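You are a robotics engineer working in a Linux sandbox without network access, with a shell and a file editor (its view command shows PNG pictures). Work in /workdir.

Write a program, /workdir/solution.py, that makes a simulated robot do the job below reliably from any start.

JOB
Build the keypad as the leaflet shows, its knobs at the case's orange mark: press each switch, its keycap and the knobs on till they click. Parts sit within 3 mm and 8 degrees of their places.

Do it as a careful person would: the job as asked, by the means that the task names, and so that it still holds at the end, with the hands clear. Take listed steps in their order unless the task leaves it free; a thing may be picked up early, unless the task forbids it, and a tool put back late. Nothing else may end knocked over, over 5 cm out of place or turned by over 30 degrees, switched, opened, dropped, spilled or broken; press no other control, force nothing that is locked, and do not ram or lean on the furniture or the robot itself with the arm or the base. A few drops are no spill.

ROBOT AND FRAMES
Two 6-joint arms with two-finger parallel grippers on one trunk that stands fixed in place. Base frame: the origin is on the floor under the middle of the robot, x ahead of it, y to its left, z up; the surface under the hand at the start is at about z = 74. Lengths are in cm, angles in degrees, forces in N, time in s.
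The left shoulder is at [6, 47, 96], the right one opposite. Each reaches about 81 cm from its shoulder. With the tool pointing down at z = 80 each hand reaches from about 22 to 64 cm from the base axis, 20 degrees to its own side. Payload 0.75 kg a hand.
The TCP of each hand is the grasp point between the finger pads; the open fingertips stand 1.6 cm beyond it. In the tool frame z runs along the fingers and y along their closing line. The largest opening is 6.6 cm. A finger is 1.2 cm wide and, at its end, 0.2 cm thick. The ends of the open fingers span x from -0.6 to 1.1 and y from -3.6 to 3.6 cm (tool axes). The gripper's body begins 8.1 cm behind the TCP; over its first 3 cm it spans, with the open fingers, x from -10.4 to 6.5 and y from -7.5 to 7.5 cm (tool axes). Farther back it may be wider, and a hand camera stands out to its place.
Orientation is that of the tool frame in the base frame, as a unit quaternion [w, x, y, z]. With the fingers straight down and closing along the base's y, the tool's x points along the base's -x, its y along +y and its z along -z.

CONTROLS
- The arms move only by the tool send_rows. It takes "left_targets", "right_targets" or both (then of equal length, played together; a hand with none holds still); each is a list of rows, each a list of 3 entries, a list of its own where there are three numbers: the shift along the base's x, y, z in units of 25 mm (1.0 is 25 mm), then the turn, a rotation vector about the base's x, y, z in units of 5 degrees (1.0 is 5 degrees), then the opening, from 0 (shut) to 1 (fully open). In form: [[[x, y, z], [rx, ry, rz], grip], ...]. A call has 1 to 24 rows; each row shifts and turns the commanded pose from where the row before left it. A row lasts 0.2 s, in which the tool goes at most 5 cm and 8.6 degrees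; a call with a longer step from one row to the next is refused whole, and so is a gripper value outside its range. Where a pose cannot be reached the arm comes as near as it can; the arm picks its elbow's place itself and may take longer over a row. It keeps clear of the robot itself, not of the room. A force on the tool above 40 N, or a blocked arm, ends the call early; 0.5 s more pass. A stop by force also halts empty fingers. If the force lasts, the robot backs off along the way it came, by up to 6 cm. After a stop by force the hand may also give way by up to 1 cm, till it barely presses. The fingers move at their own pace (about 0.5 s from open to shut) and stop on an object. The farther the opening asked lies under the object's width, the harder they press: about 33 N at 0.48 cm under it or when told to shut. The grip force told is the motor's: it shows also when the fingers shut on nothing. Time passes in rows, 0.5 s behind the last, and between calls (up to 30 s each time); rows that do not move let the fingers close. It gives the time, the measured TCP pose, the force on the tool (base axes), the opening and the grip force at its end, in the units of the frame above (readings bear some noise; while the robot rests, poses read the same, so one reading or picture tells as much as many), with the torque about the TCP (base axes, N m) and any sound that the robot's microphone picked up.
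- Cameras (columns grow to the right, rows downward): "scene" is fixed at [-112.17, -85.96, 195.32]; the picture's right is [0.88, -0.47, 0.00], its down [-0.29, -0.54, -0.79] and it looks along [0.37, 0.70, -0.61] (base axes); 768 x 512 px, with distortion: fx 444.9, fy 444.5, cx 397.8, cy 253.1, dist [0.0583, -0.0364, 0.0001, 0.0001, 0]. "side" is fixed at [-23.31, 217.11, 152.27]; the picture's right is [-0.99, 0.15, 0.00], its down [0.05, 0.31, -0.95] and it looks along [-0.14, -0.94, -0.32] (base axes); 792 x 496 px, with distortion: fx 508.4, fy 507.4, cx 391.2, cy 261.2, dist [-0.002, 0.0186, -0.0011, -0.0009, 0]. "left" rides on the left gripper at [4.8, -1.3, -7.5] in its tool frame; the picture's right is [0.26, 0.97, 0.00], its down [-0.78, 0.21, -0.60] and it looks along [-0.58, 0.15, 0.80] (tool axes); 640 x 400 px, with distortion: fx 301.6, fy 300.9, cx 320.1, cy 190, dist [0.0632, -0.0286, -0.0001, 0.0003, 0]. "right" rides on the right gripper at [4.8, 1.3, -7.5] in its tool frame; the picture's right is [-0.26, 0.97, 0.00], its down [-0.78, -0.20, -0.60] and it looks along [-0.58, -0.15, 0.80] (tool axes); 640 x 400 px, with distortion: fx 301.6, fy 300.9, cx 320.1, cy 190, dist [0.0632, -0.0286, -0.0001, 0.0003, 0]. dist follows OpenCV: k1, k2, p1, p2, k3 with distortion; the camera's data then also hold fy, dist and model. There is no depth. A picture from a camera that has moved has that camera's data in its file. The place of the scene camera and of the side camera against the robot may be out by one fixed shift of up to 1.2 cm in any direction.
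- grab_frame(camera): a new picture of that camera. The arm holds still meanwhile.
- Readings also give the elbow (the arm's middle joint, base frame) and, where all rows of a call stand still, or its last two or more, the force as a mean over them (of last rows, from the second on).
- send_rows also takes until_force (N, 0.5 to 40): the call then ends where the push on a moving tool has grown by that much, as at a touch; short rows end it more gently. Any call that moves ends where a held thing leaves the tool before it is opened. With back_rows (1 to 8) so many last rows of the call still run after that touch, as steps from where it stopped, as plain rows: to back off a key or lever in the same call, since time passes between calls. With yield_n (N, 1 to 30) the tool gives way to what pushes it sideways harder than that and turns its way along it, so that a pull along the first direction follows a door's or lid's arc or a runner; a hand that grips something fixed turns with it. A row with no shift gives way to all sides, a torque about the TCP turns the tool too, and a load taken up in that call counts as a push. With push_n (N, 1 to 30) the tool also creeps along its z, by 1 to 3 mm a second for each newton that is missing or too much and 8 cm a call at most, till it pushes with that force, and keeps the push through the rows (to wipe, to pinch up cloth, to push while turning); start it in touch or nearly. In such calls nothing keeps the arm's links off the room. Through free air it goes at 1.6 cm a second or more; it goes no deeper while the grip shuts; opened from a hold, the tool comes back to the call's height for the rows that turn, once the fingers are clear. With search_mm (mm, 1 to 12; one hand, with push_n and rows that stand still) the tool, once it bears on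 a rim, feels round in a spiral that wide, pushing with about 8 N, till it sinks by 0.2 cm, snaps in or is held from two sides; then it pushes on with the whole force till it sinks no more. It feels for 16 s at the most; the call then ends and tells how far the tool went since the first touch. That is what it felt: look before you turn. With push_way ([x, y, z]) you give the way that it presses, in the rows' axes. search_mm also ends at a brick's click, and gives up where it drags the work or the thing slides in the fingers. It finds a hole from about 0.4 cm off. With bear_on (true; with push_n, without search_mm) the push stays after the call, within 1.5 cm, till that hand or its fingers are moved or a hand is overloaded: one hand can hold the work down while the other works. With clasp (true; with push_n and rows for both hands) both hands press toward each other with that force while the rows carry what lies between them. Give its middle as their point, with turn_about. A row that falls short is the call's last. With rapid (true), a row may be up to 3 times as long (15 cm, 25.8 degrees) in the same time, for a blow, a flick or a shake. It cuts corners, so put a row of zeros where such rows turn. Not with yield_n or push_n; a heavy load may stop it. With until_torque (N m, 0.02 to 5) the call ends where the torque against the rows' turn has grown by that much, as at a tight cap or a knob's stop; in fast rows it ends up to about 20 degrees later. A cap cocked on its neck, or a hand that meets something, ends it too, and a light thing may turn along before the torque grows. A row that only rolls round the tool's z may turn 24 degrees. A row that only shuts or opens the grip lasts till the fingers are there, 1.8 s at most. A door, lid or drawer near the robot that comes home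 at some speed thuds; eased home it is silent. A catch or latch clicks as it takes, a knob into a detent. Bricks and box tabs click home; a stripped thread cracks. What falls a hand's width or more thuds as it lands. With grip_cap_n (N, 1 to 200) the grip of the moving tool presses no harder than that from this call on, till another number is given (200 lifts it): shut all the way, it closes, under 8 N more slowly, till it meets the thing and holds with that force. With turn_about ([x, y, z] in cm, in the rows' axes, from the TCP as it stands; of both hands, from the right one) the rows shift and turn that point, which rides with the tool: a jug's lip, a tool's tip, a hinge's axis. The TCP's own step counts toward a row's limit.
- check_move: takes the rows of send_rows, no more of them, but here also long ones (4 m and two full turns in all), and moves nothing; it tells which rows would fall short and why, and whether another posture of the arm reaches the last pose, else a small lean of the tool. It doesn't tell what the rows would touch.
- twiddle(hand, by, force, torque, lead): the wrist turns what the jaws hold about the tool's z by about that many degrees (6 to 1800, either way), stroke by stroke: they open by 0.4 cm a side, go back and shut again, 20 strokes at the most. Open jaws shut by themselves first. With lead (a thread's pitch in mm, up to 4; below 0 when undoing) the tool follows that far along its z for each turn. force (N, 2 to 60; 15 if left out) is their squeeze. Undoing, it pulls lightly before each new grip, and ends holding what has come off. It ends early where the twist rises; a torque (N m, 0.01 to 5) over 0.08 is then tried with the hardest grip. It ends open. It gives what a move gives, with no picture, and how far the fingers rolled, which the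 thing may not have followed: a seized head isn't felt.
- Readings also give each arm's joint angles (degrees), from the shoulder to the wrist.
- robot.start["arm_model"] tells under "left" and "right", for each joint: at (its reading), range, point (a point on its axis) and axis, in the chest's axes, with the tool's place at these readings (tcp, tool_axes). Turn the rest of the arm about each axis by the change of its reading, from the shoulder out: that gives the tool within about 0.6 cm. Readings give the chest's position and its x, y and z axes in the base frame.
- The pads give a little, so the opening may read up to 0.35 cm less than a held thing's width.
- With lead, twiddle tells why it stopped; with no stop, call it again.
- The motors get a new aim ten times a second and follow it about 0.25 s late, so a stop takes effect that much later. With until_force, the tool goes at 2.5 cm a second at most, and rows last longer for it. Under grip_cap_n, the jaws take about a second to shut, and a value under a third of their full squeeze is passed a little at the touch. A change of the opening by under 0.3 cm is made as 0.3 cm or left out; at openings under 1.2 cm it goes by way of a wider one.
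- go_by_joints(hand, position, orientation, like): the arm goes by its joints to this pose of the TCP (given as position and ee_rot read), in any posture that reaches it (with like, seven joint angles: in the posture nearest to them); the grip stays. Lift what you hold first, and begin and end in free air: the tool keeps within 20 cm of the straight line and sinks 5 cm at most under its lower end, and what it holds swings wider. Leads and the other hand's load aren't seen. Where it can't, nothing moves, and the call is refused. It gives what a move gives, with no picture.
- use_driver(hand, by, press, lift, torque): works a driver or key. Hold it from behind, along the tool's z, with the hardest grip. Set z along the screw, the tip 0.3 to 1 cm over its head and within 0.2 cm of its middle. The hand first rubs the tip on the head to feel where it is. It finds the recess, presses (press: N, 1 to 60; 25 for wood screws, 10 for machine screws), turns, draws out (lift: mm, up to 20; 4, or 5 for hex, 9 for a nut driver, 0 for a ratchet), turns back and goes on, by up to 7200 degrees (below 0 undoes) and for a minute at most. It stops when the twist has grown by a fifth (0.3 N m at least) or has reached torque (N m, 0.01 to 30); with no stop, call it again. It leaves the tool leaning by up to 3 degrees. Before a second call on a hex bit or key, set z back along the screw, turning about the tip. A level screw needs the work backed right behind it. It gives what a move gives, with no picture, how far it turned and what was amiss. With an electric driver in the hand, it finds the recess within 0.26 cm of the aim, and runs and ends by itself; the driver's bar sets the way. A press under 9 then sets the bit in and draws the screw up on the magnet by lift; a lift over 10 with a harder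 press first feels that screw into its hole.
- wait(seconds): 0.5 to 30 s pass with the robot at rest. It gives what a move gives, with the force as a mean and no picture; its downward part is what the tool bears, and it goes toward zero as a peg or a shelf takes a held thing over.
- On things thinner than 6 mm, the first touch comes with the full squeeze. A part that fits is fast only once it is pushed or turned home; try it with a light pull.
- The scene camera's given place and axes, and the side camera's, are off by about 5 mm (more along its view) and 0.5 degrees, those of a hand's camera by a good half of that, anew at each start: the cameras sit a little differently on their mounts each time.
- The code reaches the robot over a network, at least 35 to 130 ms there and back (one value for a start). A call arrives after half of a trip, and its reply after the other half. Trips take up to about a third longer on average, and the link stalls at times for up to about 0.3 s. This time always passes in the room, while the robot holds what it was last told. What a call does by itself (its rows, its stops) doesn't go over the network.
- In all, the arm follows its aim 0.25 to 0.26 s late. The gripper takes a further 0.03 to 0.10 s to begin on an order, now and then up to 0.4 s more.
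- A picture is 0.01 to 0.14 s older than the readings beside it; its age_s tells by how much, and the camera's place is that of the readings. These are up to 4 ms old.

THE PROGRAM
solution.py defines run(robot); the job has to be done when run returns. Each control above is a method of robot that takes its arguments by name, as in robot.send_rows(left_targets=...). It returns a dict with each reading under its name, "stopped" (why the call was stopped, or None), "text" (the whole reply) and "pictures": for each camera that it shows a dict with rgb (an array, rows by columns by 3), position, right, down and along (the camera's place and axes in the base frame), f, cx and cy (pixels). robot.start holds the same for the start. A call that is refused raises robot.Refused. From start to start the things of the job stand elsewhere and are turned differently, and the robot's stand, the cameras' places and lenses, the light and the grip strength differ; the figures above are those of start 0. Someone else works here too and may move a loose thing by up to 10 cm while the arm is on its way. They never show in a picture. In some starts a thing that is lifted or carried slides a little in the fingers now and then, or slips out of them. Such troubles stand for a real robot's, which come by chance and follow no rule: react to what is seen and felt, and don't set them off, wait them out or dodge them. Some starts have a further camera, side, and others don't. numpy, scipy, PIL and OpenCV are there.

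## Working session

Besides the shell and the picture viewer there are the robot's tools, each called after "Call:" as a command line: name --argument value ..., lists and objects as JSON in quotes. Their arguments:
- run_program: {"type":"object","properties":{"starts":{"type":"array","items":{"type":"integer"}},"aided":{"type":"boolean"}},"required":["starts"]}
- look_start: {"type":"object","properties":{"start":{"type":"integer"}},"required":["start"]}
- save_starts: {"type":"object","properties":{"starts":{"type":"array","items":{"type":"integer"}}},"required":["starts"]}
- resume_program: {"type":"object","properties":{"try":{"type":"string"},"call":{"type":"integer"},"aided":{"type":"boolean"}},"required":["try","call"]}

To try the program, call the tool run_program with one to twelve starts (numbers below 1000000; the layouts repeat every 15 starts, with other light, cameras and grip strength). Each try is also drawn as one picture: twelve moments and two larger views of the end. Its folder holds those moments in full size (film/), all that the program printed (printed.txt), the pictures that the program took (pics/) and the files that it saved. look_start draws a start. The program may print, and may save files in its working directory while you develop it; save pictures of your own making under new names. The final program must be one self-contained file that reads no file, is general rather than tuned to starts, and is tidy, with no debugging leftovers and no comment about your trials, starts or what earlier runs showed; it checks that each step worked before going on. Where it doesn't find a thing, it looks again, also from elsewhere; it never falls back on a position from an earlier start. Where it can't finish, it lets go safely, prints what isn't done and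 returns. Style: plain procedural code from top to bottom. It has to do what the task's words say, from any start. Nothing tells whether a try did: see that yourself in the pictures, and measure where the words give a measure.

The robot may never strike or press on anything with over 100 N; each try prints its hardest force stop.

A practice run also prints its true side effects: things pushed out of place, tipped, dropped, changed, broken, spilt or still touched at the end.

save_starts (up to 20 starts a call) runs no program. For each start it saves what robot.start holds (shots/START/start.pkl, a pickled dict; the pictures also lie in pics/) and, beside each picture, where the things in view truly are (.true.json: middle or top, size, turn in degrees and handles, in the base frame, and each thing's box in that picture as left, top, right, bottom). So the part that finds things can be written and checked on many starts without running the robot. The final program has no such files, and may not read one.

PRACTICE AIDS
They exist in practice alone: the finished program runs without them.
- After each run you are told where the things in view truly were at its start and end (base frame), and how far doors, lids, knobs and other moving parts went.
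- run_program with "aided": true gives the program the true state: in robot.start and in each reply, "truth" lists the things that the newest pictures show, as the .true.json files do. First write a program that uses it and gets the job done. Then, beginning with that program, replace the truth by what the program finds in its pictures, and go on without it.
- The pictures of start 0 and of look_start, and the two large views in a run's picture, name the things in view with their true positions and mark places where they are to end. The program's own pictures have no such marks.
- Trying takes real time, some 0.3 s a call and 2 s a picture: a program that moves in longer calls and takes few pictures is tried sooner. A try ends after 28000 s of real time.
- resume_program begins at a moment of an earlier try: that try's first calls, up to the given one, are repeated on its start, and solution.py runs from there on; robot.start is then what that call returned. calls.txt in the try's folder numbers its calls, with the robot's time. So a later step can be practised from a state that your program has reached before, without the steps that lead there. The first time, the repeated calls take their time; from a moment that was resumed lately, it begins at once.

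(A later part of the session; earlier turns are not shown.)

Call:
run_program --starts '[226,227,228,229,230,231,232,233,234,235,236,237]'

```text
start 226: the program ran to its end; ended at 1597 s after 1034 calls; force stops 0; side effects: none; picture: runs/070_start226/film.png
truly, at the start (base frame, cm): keypad case middle [55.5, 2.9, 75.1], turned -140.0 degrees; keypad board middle [56.4, 24.7, 76.7], turned -84.0 degrees; switch plate middle [64.3, 25.5, 76.0], turned -84.0 degrees; red key switch middle [57.1, -30.3, 75.6], turned -102.0 degrees; yellow key switch middle [59.4, -19.7, 75.6], turned -102.0 degrees; green key switch middle [56.4, -33.8, 75.6], turned -102.0 degrees; blue key switch middle [58.6, -23.2, 75.6], turned -102.0 degrees; purple key switch middle [57.9, -26.7, 75.6], turned -102.0 degrees; red keycap middle [57.8, -12.5, 74.5], turned 160.0 degrees; yellow keycap middle [45.5, -19.6, 74.5], turned -68.0 degrees; green keycap middle [52.5, -10.1, 74.5], turned -111.0 degrees; blue keycap middle [36.3, -33.1, 74.5], turned 96.0 degrees; purple keycap middle [42.7, -25.4, 74.5], turned -96.0 degrees; brass knob middle [30.7, -15.4, 74.8], turned -44.0 degrees; brass knob middle [47.1, -26.3, 74.8], turned 28.0 degrees; switch holder middle [57.9, -26.7, 74.4], turned -102.0 degrees
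truly, at the end (base frame, cm): keypad case middle [35.1, -6.7, 75.1], turned -45.0 degrees; keypad board middle [35.1, -6.7, 76.4], turned -45.0 degrees; switch plate middle [35.1, -6.7, 75.9], turned -45.0 degrees; red key switch middle [29.9, -1.5, 76.4], turned 45.0 degrees; yellow key switch middle [31.5, -3.0, 76.4], turned 45.0 degrees; green key switch middle [33.0, -4.6, 76.4], turned 45.0 degrees; blue key switch middle [34.6, -6.1, 76.4], turned 44.0 degrees; purple key switch middle [36.1, -7.7, 76.4], turned 45.0 degrees; red keycap middle [29.9, -1.5, 77.5], turned -135.0 degrees; yellow keycap middle [31.5, -3.0, 77.5], turned -135.0 degrees; green keycap middle [33.0, -4.6, 77.5], turned 45.0 degrees; blue keycap middle [34.6, -6.1, 77.5], turned -136.0 degrees; purple keycap middle [36.1, -7.7, 77.5], turned -135.0 degrees; brass knob middle [38.3, -9.8, 77.2], turned -179.0 degrees; brass knob middle [40.4, -11.9, 77.2], turned -16.0 degrees; lithium cell middle [53.8, 62.3, 77.6], turned -90.0 degrees
A step failed: the fingers missed the green cap
A step failed: the green cap isn't where it was
The keypad is built.

start 227: the program ran to its end; ended at 1520 s after 969 calls; force stops 0; side effects: none; picture: runs/070_start227/film.png
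truly, at the start (base frame, cm): keypad case middle [45.5, 9.4, 75.1], turned 164.0 degrees; keypad board middle [39.2, 29.9, 76.7], turned -117.0 degrees; switch plate middle [46.3, 26.3, 76.0], turned -117.0 degrees; red key switch middle [62.4, -20.8, 75.6], turned -83.0 degrees; yellow key switch middle [61.2, -10.1, 75.6], turned -83.0 degrees; green key switch middle [62.8, -24.4, 75.6], turned -83.0 degrees; blue key switch middle [61.6, -13.7, 75.6], turned -83.0 degrees; purple key switch middle [62.0, -17.3, 75.6], turned -83.0 degrees; red keycap middle [46.4, -10.8, 74.5], turned 117.0 degrees; yellow keycap middle [40.6, -14.3, 74.5], turned 93.0 degrees; green keycap middle [55.0, -1.7, 74.5], turned 137.0 degrees; blue keycap middle [53.4, -34.9, 74.5], turned 6.0 degrees; purple keycap middle [52.7, -18.2, 74.5], turned -65.0 degrees; brass knob middle [47.4, -5.9, 74.8], turned -122.0 degrees; brass knob middle [29.5, -14.1, 74.8], turned 138.0 degrees; switch holder middle [62.0, -17.3, 74.4], turned -83.0 degrees
truly, at the end (base frame, cm): keypad case middle [31.0, -0.1, 75.1], turned 127.0 degrees; keypad board middle [31.0, 0.0, 76.4], turned 127.0 degrees; switch plate middle [31.0, 0.0, 75.9], turned 127.0 degrees; red key switch middle [35.5, -5.9, 76.4], turned -143.0 degrees; yellow key switch middle [34.2, -4.2, 76.4], turned 38.0 degrees; green key switch middle [32.9, -2.4, 76.4], turned 37.0 degrees; blue key switch middle [31.5, -0.7, 76.4], turned 37.0 degrees; purple key switch middle [30.2, 1.1, 76.4], turned 38.0 degrees; red keycap middle [35.5, -5.9, 77.5], turned 37.0 degrees; yellow keycap middle [34.2, -4.2, 77.5], turned 37.0 degrees; green keycap middle [32.9, -2.4, 77.5], turned -53.0 degrees; blue keycap middle [31.5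, -0.7, 77.5], turned 37.0 degrees; purple keycap middle [30.2, 1.1, 77.5], turned -53.0 degrees; brass knob middle [26.5, 5.9, 77.2], turned -9.0 degrees; brass knob middle [28.4, 3.5, 77.2], turned 87.0 degrees; plate rest middle [42.8, 28.1, 74.9], turned -117.0 degrees
A step failed: the fingers missed the red cap
A step failed: the red cap isn't where it was
The keypad is built.

start 228: the program ran to its end; ended at 1334 s after 842 calls; force stops 0; side effects: none; picture: runs/070_start228/film.png
truly, at the start (base frame, cm): keypad case middle [50.0, 12.3, 75.1], turned -28.0 degrees; keypad board middle [36.4, 30.2, 76.7], turned -56.0 degrees; switch plate middle [43.0, 34.8, 76.0], turned -56.0 degrees; red key switch middle [60.2, -20.7, 75.6], turned -93.0 degrees; yellow key switch middle [60.7, -10.0, 75.6], turned -93.0 degrees; green key switch middle [60.0, -24.3, 75.6], turned -93.0 degrees; blue key switch middle [60.5, -13.6, 75.6], turned -93.0 degrees; purple key switch middle [60.4, -17.2, 75.6], turned -93.0 degrees; red keycap middle [47.4, -9.6, 74.5], turned 98.0 degrees; yellow keycap middle [44.8, -21.3, 74.5], turned 103.0 degrees; green keycap middle [58.2, 0.3, 74.5], turned 110.0 degrees; blue keycap middle [47.1, -16.8, 74.5], turned -82.0 degrees; purple keycap middle [39.8, -19.3, 74.5], turned -73.0 degrees; brass knob middle [47.2, -4.1, 74.8], turned -9.0 degrees; brass knob middle [38.9, -4.3, 74.8], turned -19.0 degrees; plate rest middle [39.7, 32.5, 74.9], turned -56.0 degrees
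truly, at the end (base frame, cm): keypad case middle [30.6, -3.4, 75.1], turned 68.0 degrees; keypad board middle [30.6, -3.4, 76.4], turned 68.0 degrees; switch plate middle [30.6, -3.4, 75.9], turned 68.0 degrees; blue key switch middle [30.3, -4.1, 76.4], turned 158.0 degrees; purple key switch middle [31.1, -2.1, 76.4], turned 159.0 degrees; red keycap middle [27.8, -10.2, 77.5], turned -22.0 degrees; yellow keycap middle [28.6, -8.2, 77.5], turned 158.0 degrees; green keycap middle [29.4, -6.2, 77.5], turned -22.0 degrees; blue keycap middle [30.3, -4.1, 77.5], turned 158.0 degrees; brass knob middle [33.4, 3.5, 77.2], turned 30.0 degrees; brass knob middle [32.3, 0.7, 77.2], turned 139.0 degrees; plate rest middle [39.7, 32.5, 74.9], turned -56.0 degrees; gold thumb nut middle [46.0, 70.0, 74.6], turned -90.0 degrees; lithium cell middle [53.8, 67.3, 77.6], turned -90.0 degrees; lithium cell middle [59.2, 67.3, 77.6], turned -90.0 degrees; lithium cell middle [53.8, 72.5, 77.6], turned -90.0 degrees
The keypad is built.

start 229: the program ran to its end; ended at 1520 s after 947 calls; force stops 0; side effects: none; picture: runs/070_start229/film.png
truly, at the start (base frame, cm): keypad case middle [53.2, 1.1, 75.1], turned -19.0 degrees; keypad board middle [48.3, 23.0, 76.7], turned -123.0 degrees; switch plate middle [55.0, 18.7, 76.0], turned -123.0 degrees; red key switch middle [59.7, -30.2, 75.6], turned -117.0 degrees; yellow key switch middle [64.5, -20.6, 75.6], turned -117.0 degrees; green key switch middle [58.1, -33.4, 75.6], turned -117.0 degrees; blue key switch middle [62.9, -23.8, 75.6], turned -117.0 degrees; purple key switch middle [61.3, -27.0, 75.6], turned -117.0 degrees; red keycap middle [48.5, -16.0, 74.5], turned -86.0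 degrees; yellow keycap middle [35.3, -28.2, 74.5], turned 108.0 degrees; green keycap middle [48.0, -9.1, 74.5], turned 176.0 degrees; blue keycap middle [41.8, -38.0, 74.5], turned -159.0 degrees; purple keycap middle [43.2, -31.1, 74.5], turned -116.0 degrees; brass knob middle [48.4, -22.3, 74.8], turned -108.0 degrees; brass knob middle [41.7, -26.6, 74.8], turned -143.0 degrees; plate rest middle [51.6, 20.8, 74.9], turned -123.0 degrees
truly, at the end (base frame, cm): keypad case middle [33.5, -0.4, 75.1], turned -3.0 degrees; keypad board middle [33.5, -0.3, 76.4], turned -3.0 degrees; switch plate middle [33.5, -0.3, 75.9], turned -3.0 degrees; red key switch middle [26.1, 0.0, 76.4], turned 87.0 degrees; yellow key switch middle [28.3, -0.1, 76.4], turned -93.0 degrees; green key switch middle [30.5, -0.2, 76.4], turned -3.0 degrees; blue key switch middle [32.7, -0.3, 76.4], turned -3.0 degrees; purple key switch middle [34.9, -0.4, 76.4], turned 178.0 degrees; red keycap middle [26.1, 0.0, 77.5], turned 87.0 degrees; yellow keycap middle [28.3, -0.1, 77.5], turned 87.0 degrees; green keycap middle [30.5, -0.2, 77.5], turned -93.0 degrees; blue keycap middle [32.7, -0.3, 77.5], turned -3.0 degrees; purple keycap middle [34.9, -0.4, 77.5], turned -3.0 degrees; brass knob middle [40.9, -0.7, 77.2], turned -21.0 degrees; brass knob middle [37.9, -0.6, 77.2], turned 33.0 degrees; gold thumb nut middle [46.0, 60.0, 74.6], turned -90.0 degrees
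A step failed: the case isn't where it was
A step failed: the yellow switch doesn't sit in its place
The keypad is built.

start 230: the program ran to its end; ended at 2294 s after 1365 calls; force stops 0; side effects: none; picture: runs/070_start230/film.png
truly, at the start (base frame, cm): keypad case middle [52.5, 3.6, 75.1], turned -15.0 degrees; keypad board middle [50.5, 28.1, 76.7], turned -72.0 degrees; switch plate middle [58.1, 30.5, 76.0], turned -72.0 degrees; red key switch middle [60.0, -24.8, 75.6], turned -102.0 degrees; green key switch middle [59.2, -28.4, 75.6], turned -102.0 degrees; purple key switch middle [60.7, -21.3, 75.6], turned -102.0 degrees; red keycap middle [44.2, -6.0, 74.5], turned 3.0 degrees; yellow keycap middle [43.1, -21.8, 74.5], turned -59.0 degrees; green keycap middle [61.0, -5.8, 74.5], turned -68.0 degrees; blue keycap middle [49.4, -29.5, 74.5], turned -40.0 degrees; purple keycap middle [51.9, -21.4, 74.5], turned 123.0 degrees; brass knob middle [53.7, -15.4, 74.8], turned -92.0 degrees; brass knob middle [39.8, -15.7, 74.8], turned 132.0 degrees; switch holder middle [60.7, -21.3, 74.4], turned -102.0 degrees; plate rest middle [54.3, 29.3, 74.9], turned -72.0 degrees
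truly, at the end (base frame, cm): keypad case middle [31.1, 1.5, 75.1], turned 119.0 degrees; keypad board middle [31.1, 1.5, 76.4], turned 119.0 degrees; switch plate middle [31.1, 1.5, 75.9], turned 119.0 degrees; red key switch middle [34.7, -5.0, 76.4], turned 28.0 degrees; yellow key switch middle [33.6, -3.1, 76.4], turned 29.0 degrees; green key switch middle [32.6, -1.1, 76.4], turned 29.0 degrees; blue key switch middle [31.5, 0.8, 76.4], turned 29.0 degrees; purple key switch middle [30.5, 2.7, 76.4], turned 29.0 degrees; red keycap middle [34.7, -5.0, 77.5], turned 119.0 degrees; yellow keycap middle [33.6, -3.1, 77.5], turned -151.0 degrees; green keycap middle [32.6, -1.1, 77.5], turned 119.0 degrees; blue keycap middle [31.5, 0.8, 77.5], turned -151.0 degrees; purple keycap middle [30.5, 2.7, 77.5], turned -61.0 degrees; brass knob middle [29.0, 5.4, 77.2], turned 55.0 degrees; brass knob middle [27.6, 8.0, 77.2], turned -23.0 degrees; gold thumb nut middle [46.0, 65.0, 74.6], turned -90.0 degrees
A step failed: stopped in row 16 (right hand): the held thing left the tool; the commanded pose is now the measured one
A step failed: the inner knob isn't where it was
A step failed: stopped in row 13 (right hand): the held thing left the tool; the commanded pose is now the measured one
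The keypad is built.

start 231: the program ran to its end; ended at 1550 s after 956 calls; force stops 0; side effects: none; picture: runs/070_start231/film.png
truly, at the start (base frame, cm): keypad case middle [46.5, 6.2, 75.1], turned -163.0 degrees; keypad board middle [56.0, 30.6, 76.7], turned -78.0 degrees; switch plate middle [63.8, 32.3, 76.0], turned -78.0 degrees; red key switch middle [64.5, -17.9, 75.6], turned -81.0 degrees; green key switch middle [65.1, -21.5, 75.6], turned -81.0 degrees; blue key switch middle [63.4, -10.8, 75.6], turned -81.0 degrees; purple key switch middle [64.0, -14.3, 75.6], turned -81.0 degrees; red keycap middle [37.6, -2.5, 74.5], turned -147.0 degrees; yellow keycap middle [58.4, -22.3, 74.5], turned -105.0 degrees; green keycap middle [42.8, -5.6, 74.5], turned 73.0 degrees; blue keycap middle [47.4, -34.5, 74.5], turned -75.0 degrees; purple keycap middle [46.9, -11.0, 74.5], turned 8.0 degrees; brass knob middle [29.9, -2.6, 74.8], turned -68.0 degrees; brass knob middle [55.9, -6.7, 74.8], turned -114.0 degrees; switch holder middle [64.0, -14.3, 74.4], turned -81.0 degrees
truly, at the end (base frame, cm): keypad case middle [28.9, 12.0, 75.1], turned 103.0 degrees; keypad board middle [29.0, 12.0, 76.4], turned 103.0 degrees; switch plate middle [29.0, 12.0, 75.9], turned 103.0 degrees; purple key switch middle [28.7, 13.3, 76.4], turned 13.0 degrees; red keycap middle [30.6, 4.8, 77.5], turned -77.0 degrees; yellow keycap middle [30.2, 6.9, 77.5], turned 13.0 degrees; green keycap middle [29.7, 9.0, 77.5], turned -167.0 degrees; blue keycap middle [29.2, 11.2, 77.5], turned -167.0 degrees; purple keycap middle [28.7, 13.3, 77.5], turned 13.0 degrees; brass knob middle [27.3, 19.2, 77.2], turned 120.0 degrees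; brass knob middle [28.0, 16.3, 77.2], turned 64.0 degrees; gold thumb nut middle [46.0, 70.0, 74.6], turned -90.0 degrees; lithium cell middle [53.8, 67.3, 77.6], turned -90.0 degrees; plate rest middle [59.9, 31.5, 74.9], turned -78.0 degrees; lithium cell middle [59.2, 67.3, 77.6], turned -90.0 degrees; lithium cell middle [53.8, 72.5, 77.6], turned -90.0 degrees
A step failed: stopped in row 12 (right hand): the held thing left the tool; the commanded pose is now the measured one
The keypad is built.

start 232: the program ran to its end; ended at 1919 s after 1194 calls; force stops 0; side effects: none; picture: runs/070_start232/film.png
truly, at the start (base frame, cm): keypad case middle [51.0, 18.0, 75.1], turned 89.0 degrees; keypad board middle [46.5, 42.3, 76.7], turned -97.0 degrees; switch plate middle [54.4, 41.4, 76.0], turned -97.0 degrees; red key switch middle [58.1, -2.1, 75.6], turned -96.0 degrees; green key switch middle [57.7, -5.7, 75.6], turned -96.0 degrees; purple key switch middle [58.5, 1.4, 75.6], turned -96.0 degrees; red keycap middle [45.1, -2.9, 74.5], turned -95.0 degrees; yellow keycap middle [36.6, -9.8, 74.5], turned -40.0 degrees; green keycap middle [40.6, 4.8, 74.5], turned 72.0 degrees; blue keycap middle [53.4, -15.4, 74.5], turned 144.0 degrees; purple keycap middle [40.9, -6.4, 74.5], turned -128.0 degrees; brass knob middle [31.3, -3.7, 74.8], turned -163.0 degrees; brass knob middle [43.6, -10.5, 74.8], turned 12.0 degrees; plate rest middle [50.4, 41.9, 74.9], turned -97.0 degrees; switch holder middle [58.5, 1.4, 74.4], turned -96.0 degrees; leaflet middle [73.0, 3.6, 87.3], turned -88.0 degrees
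truly, at the end (base frame, cm): keypad case middle [32.8, 4.7, 75.1], turned -175.0 degrees; keypad board middle [32.9, 4.7, 76.4], turned -175.0 degrees; switch plate middle [32.9, 4.7, 75.9], turned -175.0 degrees; purple key switch middle [31.5, 4.6, 76.4], turned 94.0 degrees; red keycap middle [40.2, 5.4, 77.5], turned 5.0 degrees; yellow keycap middle [38.0, 5.2, 77.5], turned -174.0 degrees; green keycap middle [35.9, 5.0, 77.5], turned 95.0 degrees; blue keycap middle [33.7, 4.8, 77.5], turned 95.0 degrees; purple keycap middle [31.5, 4.6, 77.5], turned -85.0 degrees; brass knob middle [28.5, 4.3, 77.2], turned 112.0 degrees; brass knob middle [25.5, 4.0, 77.2], turned -164.0 degrees; plate rest middle [50.4, 41.9, 74.9], turned -97.0 degrees; lithium cell middle [53.8, 77.3, 77.6], turned -90.0 degrees; gold thumb nut middle [46.0, 80.0, 74.6], turned -90.0 degrees
A step failed: the board doesn't lie flat in the case
A step failed: the board doesn't lie flat in the case
A step failed: the green cap isn't where it was
The keypad is built.

start 233: the program ran to its end; ended at 1383 s after 871 calls; force stops 0; side effects: none; picture: runs/070_start233/film.png
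truly, at the start (base frame, cm): keypad case middle [51.7, 8.7, 75.1], turned -57.0 degrees; keypad board middle [43.8, 34.1, 76.7], turned -65.0 degrees; switch plate middle [51.0, 37.5, 76.0], turned -65.0 degrees; red key switch middle [60.0, -16.3, 75.6], turned -81.0 degrees; yellow key switch middle [58.4, -5.6, 75.6], turned -81.0 degrees; green key switch middle [60.6, -19.9, 75.6], turned -81.0 degrees; blue key switch middle [58.9, -9.2, 75.6], turned -81.0 degrees; purple key switch middle [59.5, -12.8, 75.6], turned -81.0 degrees; red keycap middle [33.4, 1.8, 74.5], turned 9.0 degrees; yellow keycap middle [35.8, -15.0, 74.5], turned -97.0 degrees; green keycap middle [49.7, -5.5, 74.5], turned -121.0 degrees; blue keycap middle [62.0, -26.8, 74.5], turned -165.0 degrees; purple keycap middle [51.5, -22.7, 74.5], turned -97.0 degrees; brass knob middle [40.7, -8.8, 74.8], turned -166.0 degrees; brass knob middle [28.5, -16.9, 74.8], turned 129.0 degrees; switch holder middle [59.5, -12.8, 74.4], turned -81.0 degrees
truly, at the end (base frame, cm): keypad case middle [30.5, 0.9, 75.1], turned -80.0 degrees; keypad board middle [30.5, 0.9, 76.4], turned -80.0 degrees; switch plate middle [30.5, 0.9, 75.9], turned -80.0 degrees; red key switch middle [29.3, 8.2, 76.4], turned 10.0 degrees; yellow key switch middle [29.6, 6.0, 76.4], turned 11.0 degrees; green key switch middle [30.0, 3.9, 76.4], turned 9.0 degrees; blue key switch middle [30.4, 1.7, 76.4], turned 10.0 degrees; purple key switch middle [30.8, -0.5, 76.4], turned 10.0 degrees; red keycap middle [29.3, 8.2, 77.5], turned -170.0 degrees; yellow keycap middle [29.6, 6.0, 77.5], turned 100.0 degrees; green keycap middle [30.0, 3.9, 77.5], turned -80.0 degrees; blue keycap middle [30.4, 1.7,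 77.5], turned -80.0 degrees; purple keycap middle [30.8, -0.5, 77.5], turned 10.0 degrees; brass knob middle [31.3, -3.4, 77.2], turned -157.0 degrees; brass knob middle [31.8, -6.4, 77.2], turned 45.0 degrees; plate rest middle [47.4, 35.8, 74.9], turned -65.0 degrees
The keypad is built.

start 234: the program ran to its end; ended at 1318 s after 846 calls; force stops 0; side effects: none; picture: runs/070_start234/film.png
truly, at the start (base frame, cm): keypad case middle [52.0, 4.7, 75.1], turned -131.0 degrees; keypad board middle [41.8, 28.7, 76.7], turned -93.0 degrees; switch plate middle [49.8, 28.3, 76.0], turned -93.0 degrees; red key switch middle [59.5, -25.1, 75.6], turned -90.0 degrees; yellow key switch middle [59.5, -14.3, 75.6], turned -90.0 degrees; green key switch middle [59.5, -28.7, 75.6], turned -90.0 degrees; blue key switch middle [59.5, -17.9, 75.6], turned -90.0 degrees; purple key switch middle [59.5, -21.5, 75.6], turned -90.0 degrees; red keycap middle [37.6, -12.3, 74.5], turned 46.0 degrees; yellow keycap middle [49.2, -22.4, 74.5], turned 158.0 degrees; green keycap middle [53.2, -12.6, 74.5], turned -9.0 degrees; blue keycap middle [43.8, -32.1, 74.5], turned -107.0 degrees; purple keycap middle [46.7, -7.9, 74.5], turned -127.0 degrees; brass knob middle [35.5, -2.7, 74.8], turned -130.0 degrees; brass knob middle [42.5, -12.3, 74.8], turned -166.0 degrees; switch holder middle [59.5, -21.5, 74.4], turned -90.0 degrees
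truly, at the end (base frame, cm): keypad case middle [32.8, -2.4, 75.1], turned -179.0 degrees; keypad board middle [32.8, -2.3, 76.4], turned -179.0 degrees; switch plate middle [32.8, -2.3, 75.9], turned -179.0 degrees; red key switch middle [40.2, -2.3, 76.4], turned -90.0 degrees; yellow key switch middle [38.0, -2.3, 76.4], turned -90.0 degrees; green key switch middle [35.8, -2.3, 76.4], turned -90.0 degrees; blue key switch middle [33.6, -2.3, 76.4], turned 90.0 degrees; purple key switch middle [31.4, -2.3, 76.4], turned 91.0 degrees; red keycap middle [40.2, -2.3, 77.5], turned -180.0 degrees; yellow keycap middle [38.0, -2.3, 77.5], turned -180.0 degrees; green keycap middle [35.8, -2.3, 77.5], turned -90.0 degrees; blue keycap middle [33.6, -2.3, 77.5], turned 91.0 degrees; purple keycap middle [31.4, -2.3, 77.5], turned 0.0 degrees; brass knob middle [28.4, -2.4, 77.2], turned -63.0 degrees; brass knob middle [25.4, -2.4, 77.2], turned 14.0 degrees; plate rest middle [45.8, 28.5, 74.9], turned -93.0 degrees
The keypad is built.

start 235: the program ran to its end; ended at 1262 s after 830 calls; force stops 0; side effects: none; picture: runs/070_start235/film.png
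truly, at the start (base frame, cm): keypad case middle [46.3, 3.5, 75.1], turned 147.0 degrees; keypad board middle [52.1, 31.5, 76.7], turned -104.0 degrees; switch plate middle [59.9, 29.7, 76.0], turned -104.0 degrees; red key switch middle [62.5, -23.9, 75.6], turned -89.0 degrees; yellow key switch middle [62.2, -13.1, 75.6], turned -89.0 degrees; green key switch middle [62.5, -27.5, 75.6], turned -89.0 degrees; blue key switch middle [62.3, -16.7, 75.6], turned -89.0 degrees; purple key switch middle [62.4, -20.3, 75.6], turned -89.0 degrees; red keycap middle [56.6, -14.4, 74.5], turned -65.0 degrees; yellow keycap middle [49.5, -18.8, 74.5], turned -26.0 degrees; green keycap middle [47.2, -12.8, 74.5], turned -138.0 degrees; blue keycap middle [45.5, -31.8, 74.5], turned 161.0 degrees; purple keycap middle [51.1, -24.9, 74.5], turned 70.0 degrees; brass knob middle [56.9, -8.3, 74.8], turned -128.0 degrees; brass knob middle [44.9, -22.1, 74.8], turned 122.0 degrees; plate rest middle [56.0, 30.6, 74.9], turned -104.0 degrees
truly, at the end (base frame, cm): keypad case middle [34.2, -1.8, 75.1], turned 136.0 degrees; keypad board middle [34.2, -1.7, 76.4], turned 136.0 degrees; switch plate middle [34.2, -1.7, 75.9], turned 136.0 degrees; red keycap middle [39.5, -6.9, 77.5], turned 45.0 degrees; yellow keycap middle [38.0, -5.3, 77.5], turned 46.0 degrees; green keycap middle [36.4, -3.8, 77.5], turned 46.0 degrees; blue keycap middle [34.8, -2.3, 77.5], turned 136.0 degrees; purple keycap middle [33.2, -0.8, 77.5], turned 136.0 degrees; brass knob middle [31.0, 1.3, 77.2], turned -22.0 degrees; brass knob middle [28.9, 3.4, 77.2], turned 79.0 degrees; gold thumb nut middle [46.0, 65.0, 74.6], turned -90.0 degrees; lithium cell middle [53.8, 62.3, 77.6],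 turned -90.0 degrees; plate rest middle [56.0, 30.6, 74.9], turned -104.0 degrees; lithium cell middle [53.8, 67.5, 77.6], turned -90.0 degrees; lithium cell middle [59.2, 62.3, 77.6], turned -90.0 degrees; cell block middle [56.5, 67.5, 74.8], turned -90.0 degrees
The keypad is built.

start 236: the program ran to its end; ended at 2274 s after 1328 calls; force stops 0; side effects: none; picture: runs/070_start236/film.png
truly, at the start (base frame, cm): keypad case middle [52.7, 14.5, 75.1], turned 165.0 degrees; keypad board middle [40.2, 35.2, 76.7], turned -96.0 degrees; switch plate middle [48.2, 34.3, 76.0], turned -96.0 degrees; red key switch middle [60.2, -22.4, 75.6], turned -86.0 degrees; yellow key switch middle [59.6, -11.6, 75.6], turned -86.0 degrees; green key switch middle [60.5, -26.0, 75.6], turned -86.0 degrees; blue key switch middle [59.8, -15.2, 75.6], turned -86.0 degrees; purple key switch middle [60.0, -18.8, 75.6], turned -86.0 degrees; red keycap middle [37.5, -6.9, 74.5], turned -173.0 degrees; yellow keycap middle [46.9, -19.7, 74.5], turned 107.0 degrees; green keycap middle [55.1, 5.8, 74.5], turned 128.0 degrees; blue keycap middle [61.9, -31.8, 74.5], turned 113.0 degrees; purple keycap middle [51.9, -5.2, 74.5], turned 107.0 degrees; brass knob middle [40.2, 1.7, 74.8], turned -9.0 degrees; brass knob middle [41.2, -14.3, 74.8], turned -11.0 degrees; plate rest middle [44.2, 34.7, 74.9], turned -96.0 degrees
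truly, at the end (base frame, cm): keypad case middle [28.1, 4.0, 75.1], turned -101.0 degrees; keypad board middle [28.2, 4.0, 76.4], turned -101.0 degrees; switch plate middle [28.2, 4.0, 75.9], turned -101.0 degrees; red key switch middle [29.6, 11.2, 76.4], turned 78.0 degrees; yellow key switch middle [29.2, 9.1, 76.4], turned 80.0 degrees; green key switch middle [28.7, 6.9, 76.4], turned -10.0 degrees; blue key switch middle [28.3, 4.7, 76.4], turned -11.0 degrees; purple key switch middle [27.9, 2.6, 76.4], turned -11.0 degrees; red keycap middle [29.6, 11.2, 77.5], turned -12.0 degrees; yellow keycap middle [29.2, 9.1, 77.5], turned 78.0 degrees; green keycap middle [28.7, 6.9, 77.5], turned -102.0 degrees; blue keycap middle [28.3, 4.7, 77.5], turned 169.0 degrees; purple keycap middle [27.9, 2.6, 77.5], turned 169.0 degrees; brass knob middle [26.7, -3.3, 77.2], turned -22.0 degrees; brass knob middle [27.3, -0.4, 77.2], turned -23.0 degrees; plate rest middle [44.2, 34.7, 74.9], turned -96.0 degrees
A step failed: stopped in row 5 (right hand): the held thing left the tool; the commanded pose is now the measured one
A step failed: stopped in row 13 (right hand): the held thing left the tool; the commanded pose is now the measured one
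A step failed: stopped in row 4 (left hand): the held thing left the tool; the commanded pose is now the measured one
The keypad is built.

start 237: the program ran to its end; ended at 1629 s after 932 calls; force stops 0; side effects: none; picture: runs/070_start237/film.png
truly, at the start (base frame, cm): keypad case middle [43.1, -1.0, 75.1], turned -7.0 degrees; keypad board middle [51.2, 21.1, 76.7], turned -100.0 degrees; switch plate middle [59.0, 19.8, 76.0], turned -100.0 degrees; red key switch middle [62.5, -24.2, 75.6], turned -97.0 degrees; yellow key switch middle [63.9, -13.5, 75.6], turned -97.0 degrees; green key switch middle [62.1, -27.8, 75.6], turned -97.0 degrees; blue key switch middle [63.4, -17.1, 75.6], turned -97.0 degrees; purple key switch middle [63.0, -20.6, 75.6], turned -97.0 degrees; red keycap middle [44.8, -25.1, 74.5], turned 114.0 degrees; yellow keycap middle [55.5, -21.1, 74.5], turned 42.0 degrees; green keycap middle [57.1, -8.1, 74.5], turned -134.0 degrees; blue keycap middle [56.3, -28.2, 74.5], turned 95.0 degrees; purple keycap middle [54.6, -14.2, 74.5], turned 3.0 degrees; brass knob middle [46.5, -18.8, 74.8], turned -127.0 degrees; brass knob middle [39.3, -22.6, 74.8], turned 84.0 degrees; switch holder middle [63.0, -20.6, 74.4], turned -97.0 degrees
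truly, at the end (base frame, cm): keypad case middle [34.9, -4.2, 75.1], turned -42.0 degrees; keypad board middle [34.9, -4.2, 76.4], turned -42.0 degrees; switch plate middle [61.9, 18.5, 76.0], turned -98.0 degrees; red key switch middle [62.5, -24.2, 75.6], turned -97.0 degrees; yellow key switch middle [63.9, -13.5, 75.6], turned -97.0 degrees; green key switch middle [62.1, -27.8, 75.6], turned -97.0 degrees; blue key switch middle [63.4, -17.1, 75.6], turned -97.0 degrees; purple key switch middle [63.0, -20.6, 75.6], turned -97.0 degrees; red keycap middle [44.8, -25.1, 74.5], turned 114.0 degrees; yellow keycap middle [55.5, -21.1, 74.5], turned 42.0 degrees; green keycap middle [57.1, -8.1, 74.5], turned -134.0 degrees; blue keycap middle [56.3, -28.2, 74.5], turned 95.0 degrees; purple keycap middle [54.6, -14.2, 74.5], turned 3.0 degrees; brass knob middle [46.5, -18.8, 74.8], turned -127.0 degrees; brass knob middle [39.3, -22.6, 74.8], turned 84.0 degrees; gold thumb nut middle [46.0, 60.0, 74.6], turned -90.0 degrees
A step failed: stopped in row 15 (left hand): the held thing left the tool; the commanded pose is now the measured one
A step failed: the left hand can't get down to its place
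A step failed: the left hand can't get down to its place
A step failed: the left hand can't get down to its place
A step failed: the left hand can't get down to its place
A step failed: the left hand can't get down to its place
A step failed: the left hand can't get down to its place
A step failed: the left hand can't get down to its place
A step failed: the left hand can't get down to its place
A step failed: the fingers missed the board
A step failed: the board isn't where it was
A step failed: the left hand can't get down to its place
A step failed: the plate is out of reach
A step failed: the plate is out of reach
A step failed: the plate is out of reach
A step failed: the plate is out of reach
A step failed: the plate is out of reach
A step failed: the plate is out of reach
A step failed: the plate is out of reach
A step failed: the plate is out of reach
A step failed: the plate is out of reach
Not built in: plate, red switch, yellow switch, green switch, blue switch, purple switch, red cap, yellow cap, green cap, blue cap, purple cap, inner knob, outer knob
```

```bash
cd /workdir; cat last.py; cat raw2.py; python last.py 070 '[-9,-5,-1]' 228 231 232 235
```

```text
# python last.py RUN n start... : the last hand pictures of these tries
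import sys,glob,cv2
from dv import zoom,tile
ims=[]; picks=eval(sys.argv[2])
for s in sys.argv[3:]:
    F=sorted(glob.glob(f'runs/{sys.argv[1]}_start{s}/pics/*.png'),key=lambda f:int(f.split('/')[-1].split('_')[0]))
    for k in picks:
        im=cv2.resize(cv2.imread(F[k]),(640,400))[...,::-1].copy()
        im=zoom(im,(120,0,520,400),.85,gamma=.75,ticks=False); cv2.putText(im,s+' '+F[k].split('/')[-1][:-4],(4,16),0,.5,(0,255,255)); ims.append(im)
tile(ims,min(4,len(ims)) if len(picks)!=3 else 3)
# python raw2.py RUN cols width x0,y0,x1,y1 ids
import sys,glob,cv2,numpy as np
from dv import zoom,tile
ims=[]
box=tuple(int(v) for v in sys.argv[4].split(','))
for i in sys.argv[5:]:
    f=glob.glob(f'runs/{sys.argv[1]}/pics/{int(i):03d}_*.png')[0]
    im=cv2.imread(f)[...,::-1].copy()
    im=zoom(im,box,int(sys.argv[3])/int(sys.argv[2])/(box[2]-box[0]),gamma=.75,ticks=False); cv2.putText(im,f.split('/')[-1][:-4],(4,16),0,.5,(0,255,255)); ims.append(im)
tile(ims,int(sys.argv[2]))
```

View /workdir/v/a.png

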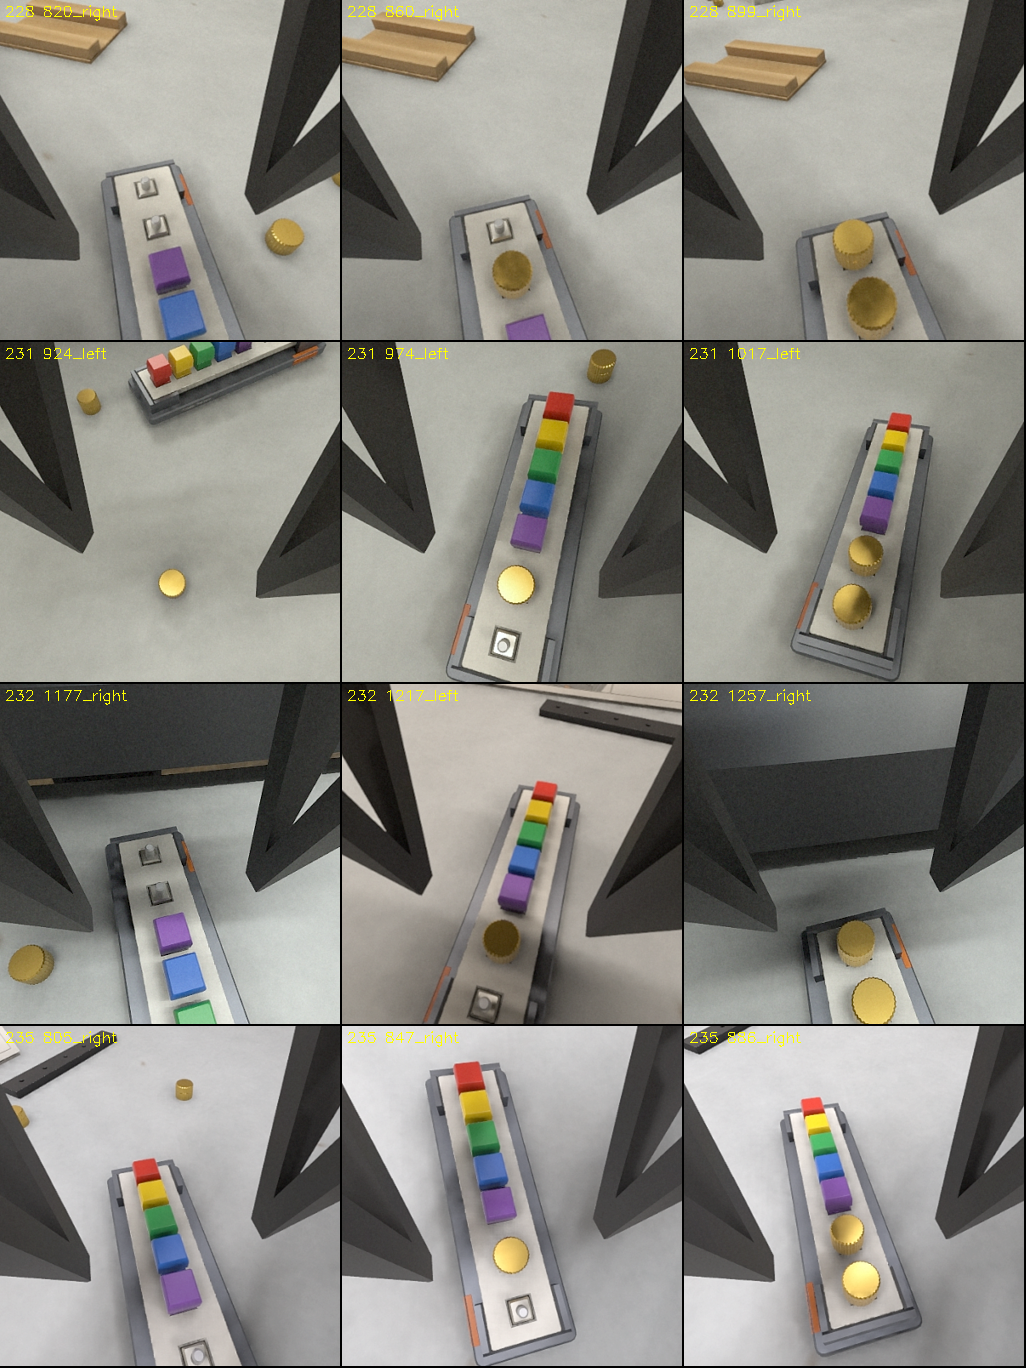

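View /workdir/runs/070_start237/film.png

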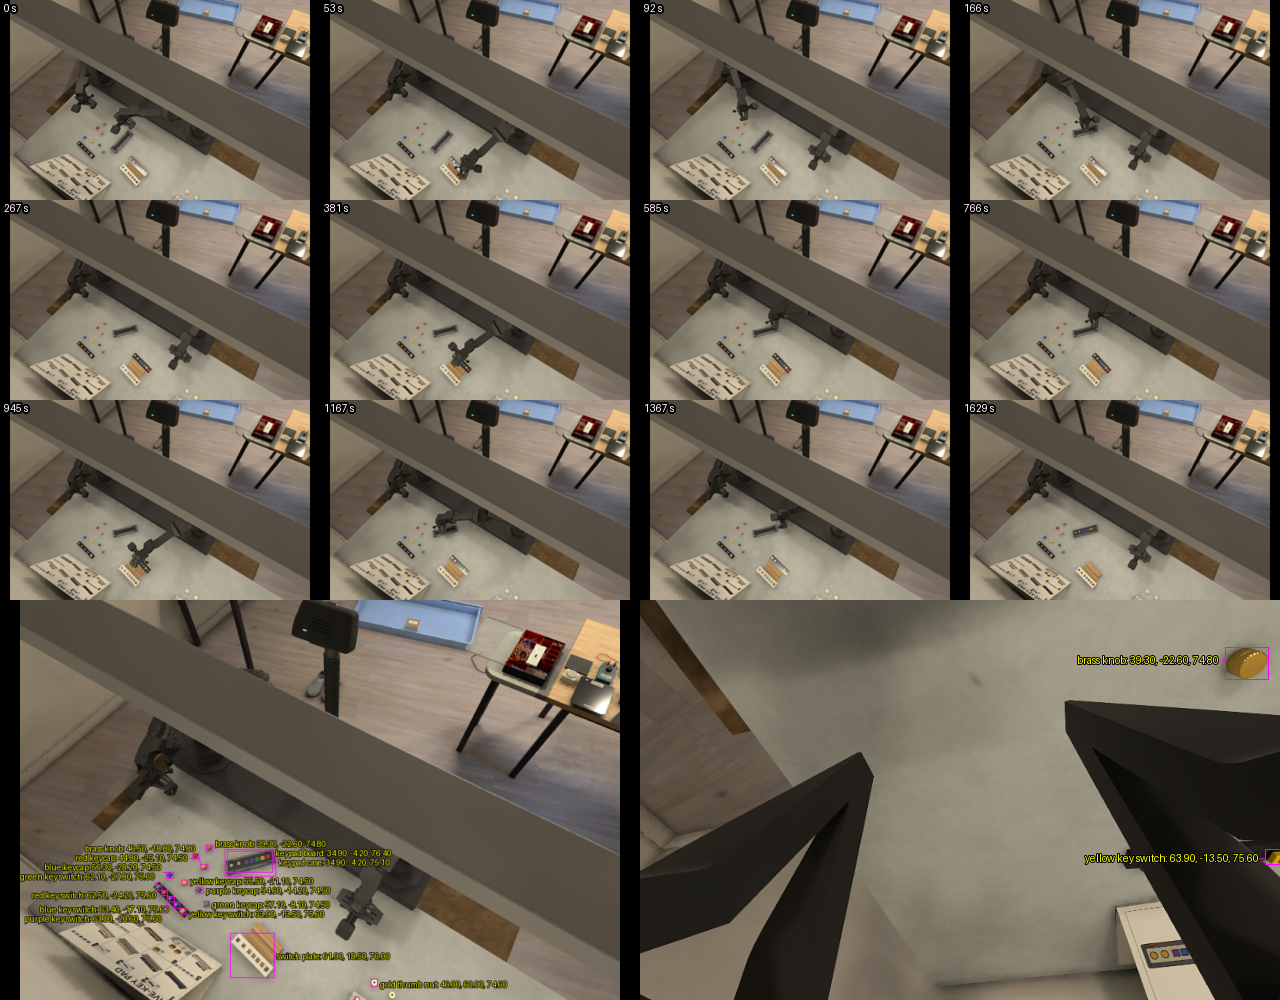

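```bash
cd /workdir && ls runs/070_start237/pics/*.png | sed 's/.*\///;s/.png//' | sort -n | tr '\n' ' '; echo; sed -n '1,3p' runs/070_start237/calls.txt; grep -n -i "stop\|left the" runs/070_start237/calls.txt | cut -c1-200 | head; sed -n '130,307p' p1.py
```

```text
000_left 000_right 000_scene 000_side 007_left 010_left 014_left 018_left 021_left 025_left 029_left 032_left 036_left 039_left 043_left 046_left 050_left 055_right 059_right 063_right 066_right 070_right 073_right 077_right 080_right 084_right 088_right 091_right 095_right 098_right 102_right 109_right 119_right 131_right 140_left 146_left 153_left 163_left 174_left 177_left 180_left 184_left 187_left 190_left 193_left 198_right 201_right 204_right 208_right 211_right 214_right 217_right 223_left 228_left 234_left 279_left 285_left 291_left 334_left 340_left 345_left 390_left 396_left 402_left 446_left 451_left 457_left 501_left 506_left 512_left 557_left 562_left 567_left 611_left 616_left 622_left 667_left 672_left 677_left 729_left 735_left 741_left 753_left 756_left 759_left 762_left 765_left 768_left 771_left 776_right 779_right 782_right 785_right 788_right 791_right 794_right 800_left 805_left 812_left 854_left 859_left 864_left 899_left 903_left 907_left 927_left 932_left 
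1 0.9 s go_by_joints
2 1.7 s go_by_joints
3 3.9 s send_rows
    waist = np.arctan2(y, x)
    upper = np.arctan2(np.hypot(x, y), z) - np.arctan2(FOREARM * np.sin(elbow), UPPER_ARM + FOREARM * np.cos(elbow))
    pitch = upper + elbow
    along = np.stack([np.cos(waist) * np.sin(pitch), np.sin(waist) * np.sin(pitch), np.cos(pitch)], -1)
    across = np.stack([-np.sin(waist), np.cos(waist), 0 * waist], -1)
    rest = np.stack([np.cross(across, along), across, along], -2) @ pose[..., :3, :3]
    return np.stack([waist, upper, elbow, np.arctan2(rest[..., 1, 2], rest[..., 0, 2]),
                     np.arccos(np.clip(rest[..., 2, 2], -1, 1)), np.arctan2(rest[..., 2, 1], -rest[..., 2, 0])], -1)


def true_pose(hand, joints):
    """Where the hand truly is when its joints read so."""
    state = HANDS[hand]
    return frame(state["base"]) @ forward(hand, joints + state["offsets"]) @ frame(state["shift"])


def joints_for(hand, pose):
    """What the joints read when the hand truly is at this pose."""
    state = HANDS[hand]
    return inverse(hand, frame(-state["base"]) @ pose @ frame(-state["shift"])) - state["offsets"]


def leeway(hand, pose):
    """How many degrees the arm keeps from its nearest limit at these poses; below zero it can't go there."""
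    joints = degrees(joints_for(hand, pose))
    _, upper, elbow, forearm, bend, roll = np.moveaxis(joints, -1, 0)
    elbow = elbow + min(0.0, degrees(HANDS[hand]["offsets"][2]))
    past_edge = np.array([pose[..., ::2, :] @ [*point, 1] - TRUNK_EDGE for point in HAND_POINTS])
    gap = norm(np.maximum(past_edge, 0), axis=-1).min(0)
    return np.min([79 - upper, (elbow - 22) / 2, (135 - elbow) / 2, (110 - abs(forearm)) / 2, (bend - 18) / 1.5,
                   (118 - bend) * 2, (171 - abs(roll)) * 2, (gap - TRUNK_CLEARANCE) * 4], 0)


def hover(pose):
    """A pose over this one, from which the camera sees where the fingertips will be."""
    over = raised(pose, 5)
    over[..., :2, 3] += 5 * (np.maximum(-pose[..., 2, 0], 0) / pose[..., 2, 2] ** 2)[..., None] * pose[..., :2, 0]
    return over


def above(pose):
    return raised(pose, np.maximum(TRAVEL_HEIGHT - pose[..., 2, 3], 3))


# ---------------------------------------------------------------- moving

def receive(reply):
    ROBOT["reply"] = reply
    ROBOT["sounds"] += re.findall("snap|click|pop", reply.get("heard") or "")


def reading(hand, name):
    return ROBOT["reply"][f"{hand}_{name}"]


def read_pose(hand):
    w, x, y, z = reading(hand, "ee_rot")
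    return frame(reading(hand, "position"), Rotation.from_quat([x, y, z, w]).as_rotvec()) @ frame(TCP_TO_TIP)


def read_joints(hand):
    """The joint angles, sharpened by the reading of the tool's pose."""
    told, side = reading(hand, "joint angles"), SIDE[hand]
    joints = radians([side * told[0], told[1] + ELBOW_KINK, told[3] - ELBOW_KINK,
                      side * told[4], told[5], side * told[6]])
    pose, jacobian = chain(hand, joints)
    read = read_pose(hand)
    miss = np.r_[read[:3, 3] - pose[:3, 3], turn_of(read @ inv(pose))]
    weighted = jacobian.T / np.repeat([0.007, radians(0.06)], 3) ** 2
    return joints + np.linalg.solve(weighted @ jacobian + np.eye(6) / radians(0.035) ** 2, weighted @ miss)


def hand_pose(hand):
    return true_pose(hand, read_joints(hand))


def play(hand, aims, **options):
    """Sends one row for each commanded pose. The robot takes steps in hundredths of a cm and a degree."""
    state, ROBOT["hand"] = HANDS[hand], hand
    for first in range(0, len(aims), 24):
        rows, old = [], state["aim"] @ frame(-TCP_TO_TIP)
        for aim in aims[first:first + 24]:
            new = aim @ frame(-TCP_TO_TIP)
            shift, turn = np.round([(new - old)[:3, 3], degrees(turn_of(new @ inv(old)))], 2)
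            rows.append([(shift / 2.5).tolist(), (turn / 5).tolist(), state["opening"] / WIDEST])
            old = frame(old[:3, 3] + shift, radians(turn)) @ frame(-old[:3, 3]) @ old
        receive(ROBOT["robot"].send_rows(**{hand + "_targets": rows}, **options))
        state["aim"] = old @ frame(TCP_TO_TIP)
        if ROBOT["reply"]["stopped"] or "out of reach" in ROBOT["reply"]["text"]:
            state["aim"] = read_pose(hand)
            raise Trouble(ROBOT["reply"]["stopped"] or f"the {hand} hand fell short")


def aim_for(hand, pose):
    """The commanded pose that brings a sinking hand to this true pose."""
    if leeway(hand, pose) < -2:
        raise Trouble(f"the {hand} hand can't reach that far")
    return forward(hand, joints_for(hand, pose) + radians(SINKING_LEAD))


def take_command(hand):
    """Commands the pose where the hand is, so that the commanded pose is known exactly."""
    aim = raised(read_pose(hand), 1)
    x, y, z, w = Rotation.from_matrix(aim[:3, :3]).as_quat()
    receive(ROBOT["robot"].go_by_joints(hand=hand, position=apply(aim, -TCP_TO_TIP).tolist(),
                                        orientation=[w, x, y, z], like=list(reading(hand, "joint angles"))))
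    HANDS[hand]["aim"] = aim


def glide(hand, pose, speed=4.0):
    """Moves along a straight line."""
    start, end = HANDS[hand]["aim"], aim_for(hand, pose)
    length = max(norm(end[:3, 3] - start[:3, 3]), 15 * norm(turn_of(end @ inv(start))))
    play(hand, [between(start, end, share) for share in eased(int(3 + 5 * length / speed))])


def joint_path(hand, joints, count):
    start = inverse(hand, HANDS[hand]["aim"])
    return [forward(hand, start + share * (joints - start)) for share in eased(count)]


def travel(hand, pose):
    """A long way through free air; neither the hand nor its load dips below the way's lower end."""
    state, end = HANDS[hand], inverse(hand, aim_for(hand, pose))
    outline = np.concatenate([np.zeros((1, 3))] + state["load"])
    for count in range(4, 120, 2):
        aims = [state["aim"]] + joint_path(hand, end, count)
        lows = [apply(aim, outline)[:, 2].min() for aim in aims]
        aims = [raised(aim, max(0, min(lows[0], lows[-1]) - low)) for aim, low in zip(aims, lows)]
        steps = [inv(before) @ after for before, after in zip(aims, aims[1:])]
        if all(norm(step[:3, 3]) < 3.5 and norm(turn_of(step)) < radians(8.4) for step in steps):
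            return play(hand, aims[1:])
    raise Trouble(f"the {hand} hand finds no way")


def rise(hand, height=TRAVEL_HEIGHT):
    """Goes straight up. The shoulder's friction is taken up first, or the hand would swing instead."""
    joints = read_joints(hand)
    way = height - hand_pose(hand)[2, 3] - 2
    if way > 0:
        aims = joint_path(hand, joints + radians(RISING_LEAD), 3)
        play(hand, aims + [raised(aims[-1], way * share ** 1.5) for share in eased(int(4 + way))])


def steer(hand, miss):
    """One step of a descent. The joints stick and slip, so a sideways miss is made up only by half."""
    start, shift = HANDS[hand]["aim"], np.r_[0.5 * miss[:2], min(miss[2], 0)]
    play(hand, [frame(shift * share) @ start for share in eased(3)])


def descend(hand, pose, point, tolerance):
    """Comes down in even steps, till a point that rides with the hand is where this pose puts it.
    If it ends too far off, the hand goes up and tries again, allowing for a part of the miss."""
    goal, allowance = apply(pose, point), np.zeros(3)
    for attempt in range(5):
        glide(hand, frame(allowance) @ raised(pose, 3.6))
        for gap in (2.7, 1.8, 0.9, 0.03):
            steer(hand, goal + allowance + [0, 0, gap] - apply(hand_pose(hand), point))
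        miss = goal - apply(hand_pose(hand), point)
        note("descend", hand, attempt, miss=miss)
        if norm(miss[:2]) < tolerance * (1 + attempt / 4) and abs(miss[2]) < 0.25:
            return
        allowance[:2] += np.clip(0.5 * miss[:2], -0.15, 0.15)
        rise(hand)
    raise Trouble(f"the {hand} hand can't get down to its place")


def push(hand, joints, force, count=5):
    """Bears down with about this force (N) on what the hand touches at these joint angles."""
    torques = -force * chain(hand, joints)[1][2] / 100
    play(hand, joint_path(hand, joints + radians(SINKING_LEAD) + torques / STIFFNESS, count))


def set_fingers(hand, opening, **options):
    HANDS[hand]["opening"] = float(np.clip(opening, 0, WIDEST))
    play(hand, [HANDS[hand]["aim"]] * 2, **options)
```

Call:
save_starts --starts '[237]'

```text
shots/237: start.pkl, pics/000_scene.true.json, pics/000_right.true.json, pics/000_left.true.json, pics/000_side.true.json
```

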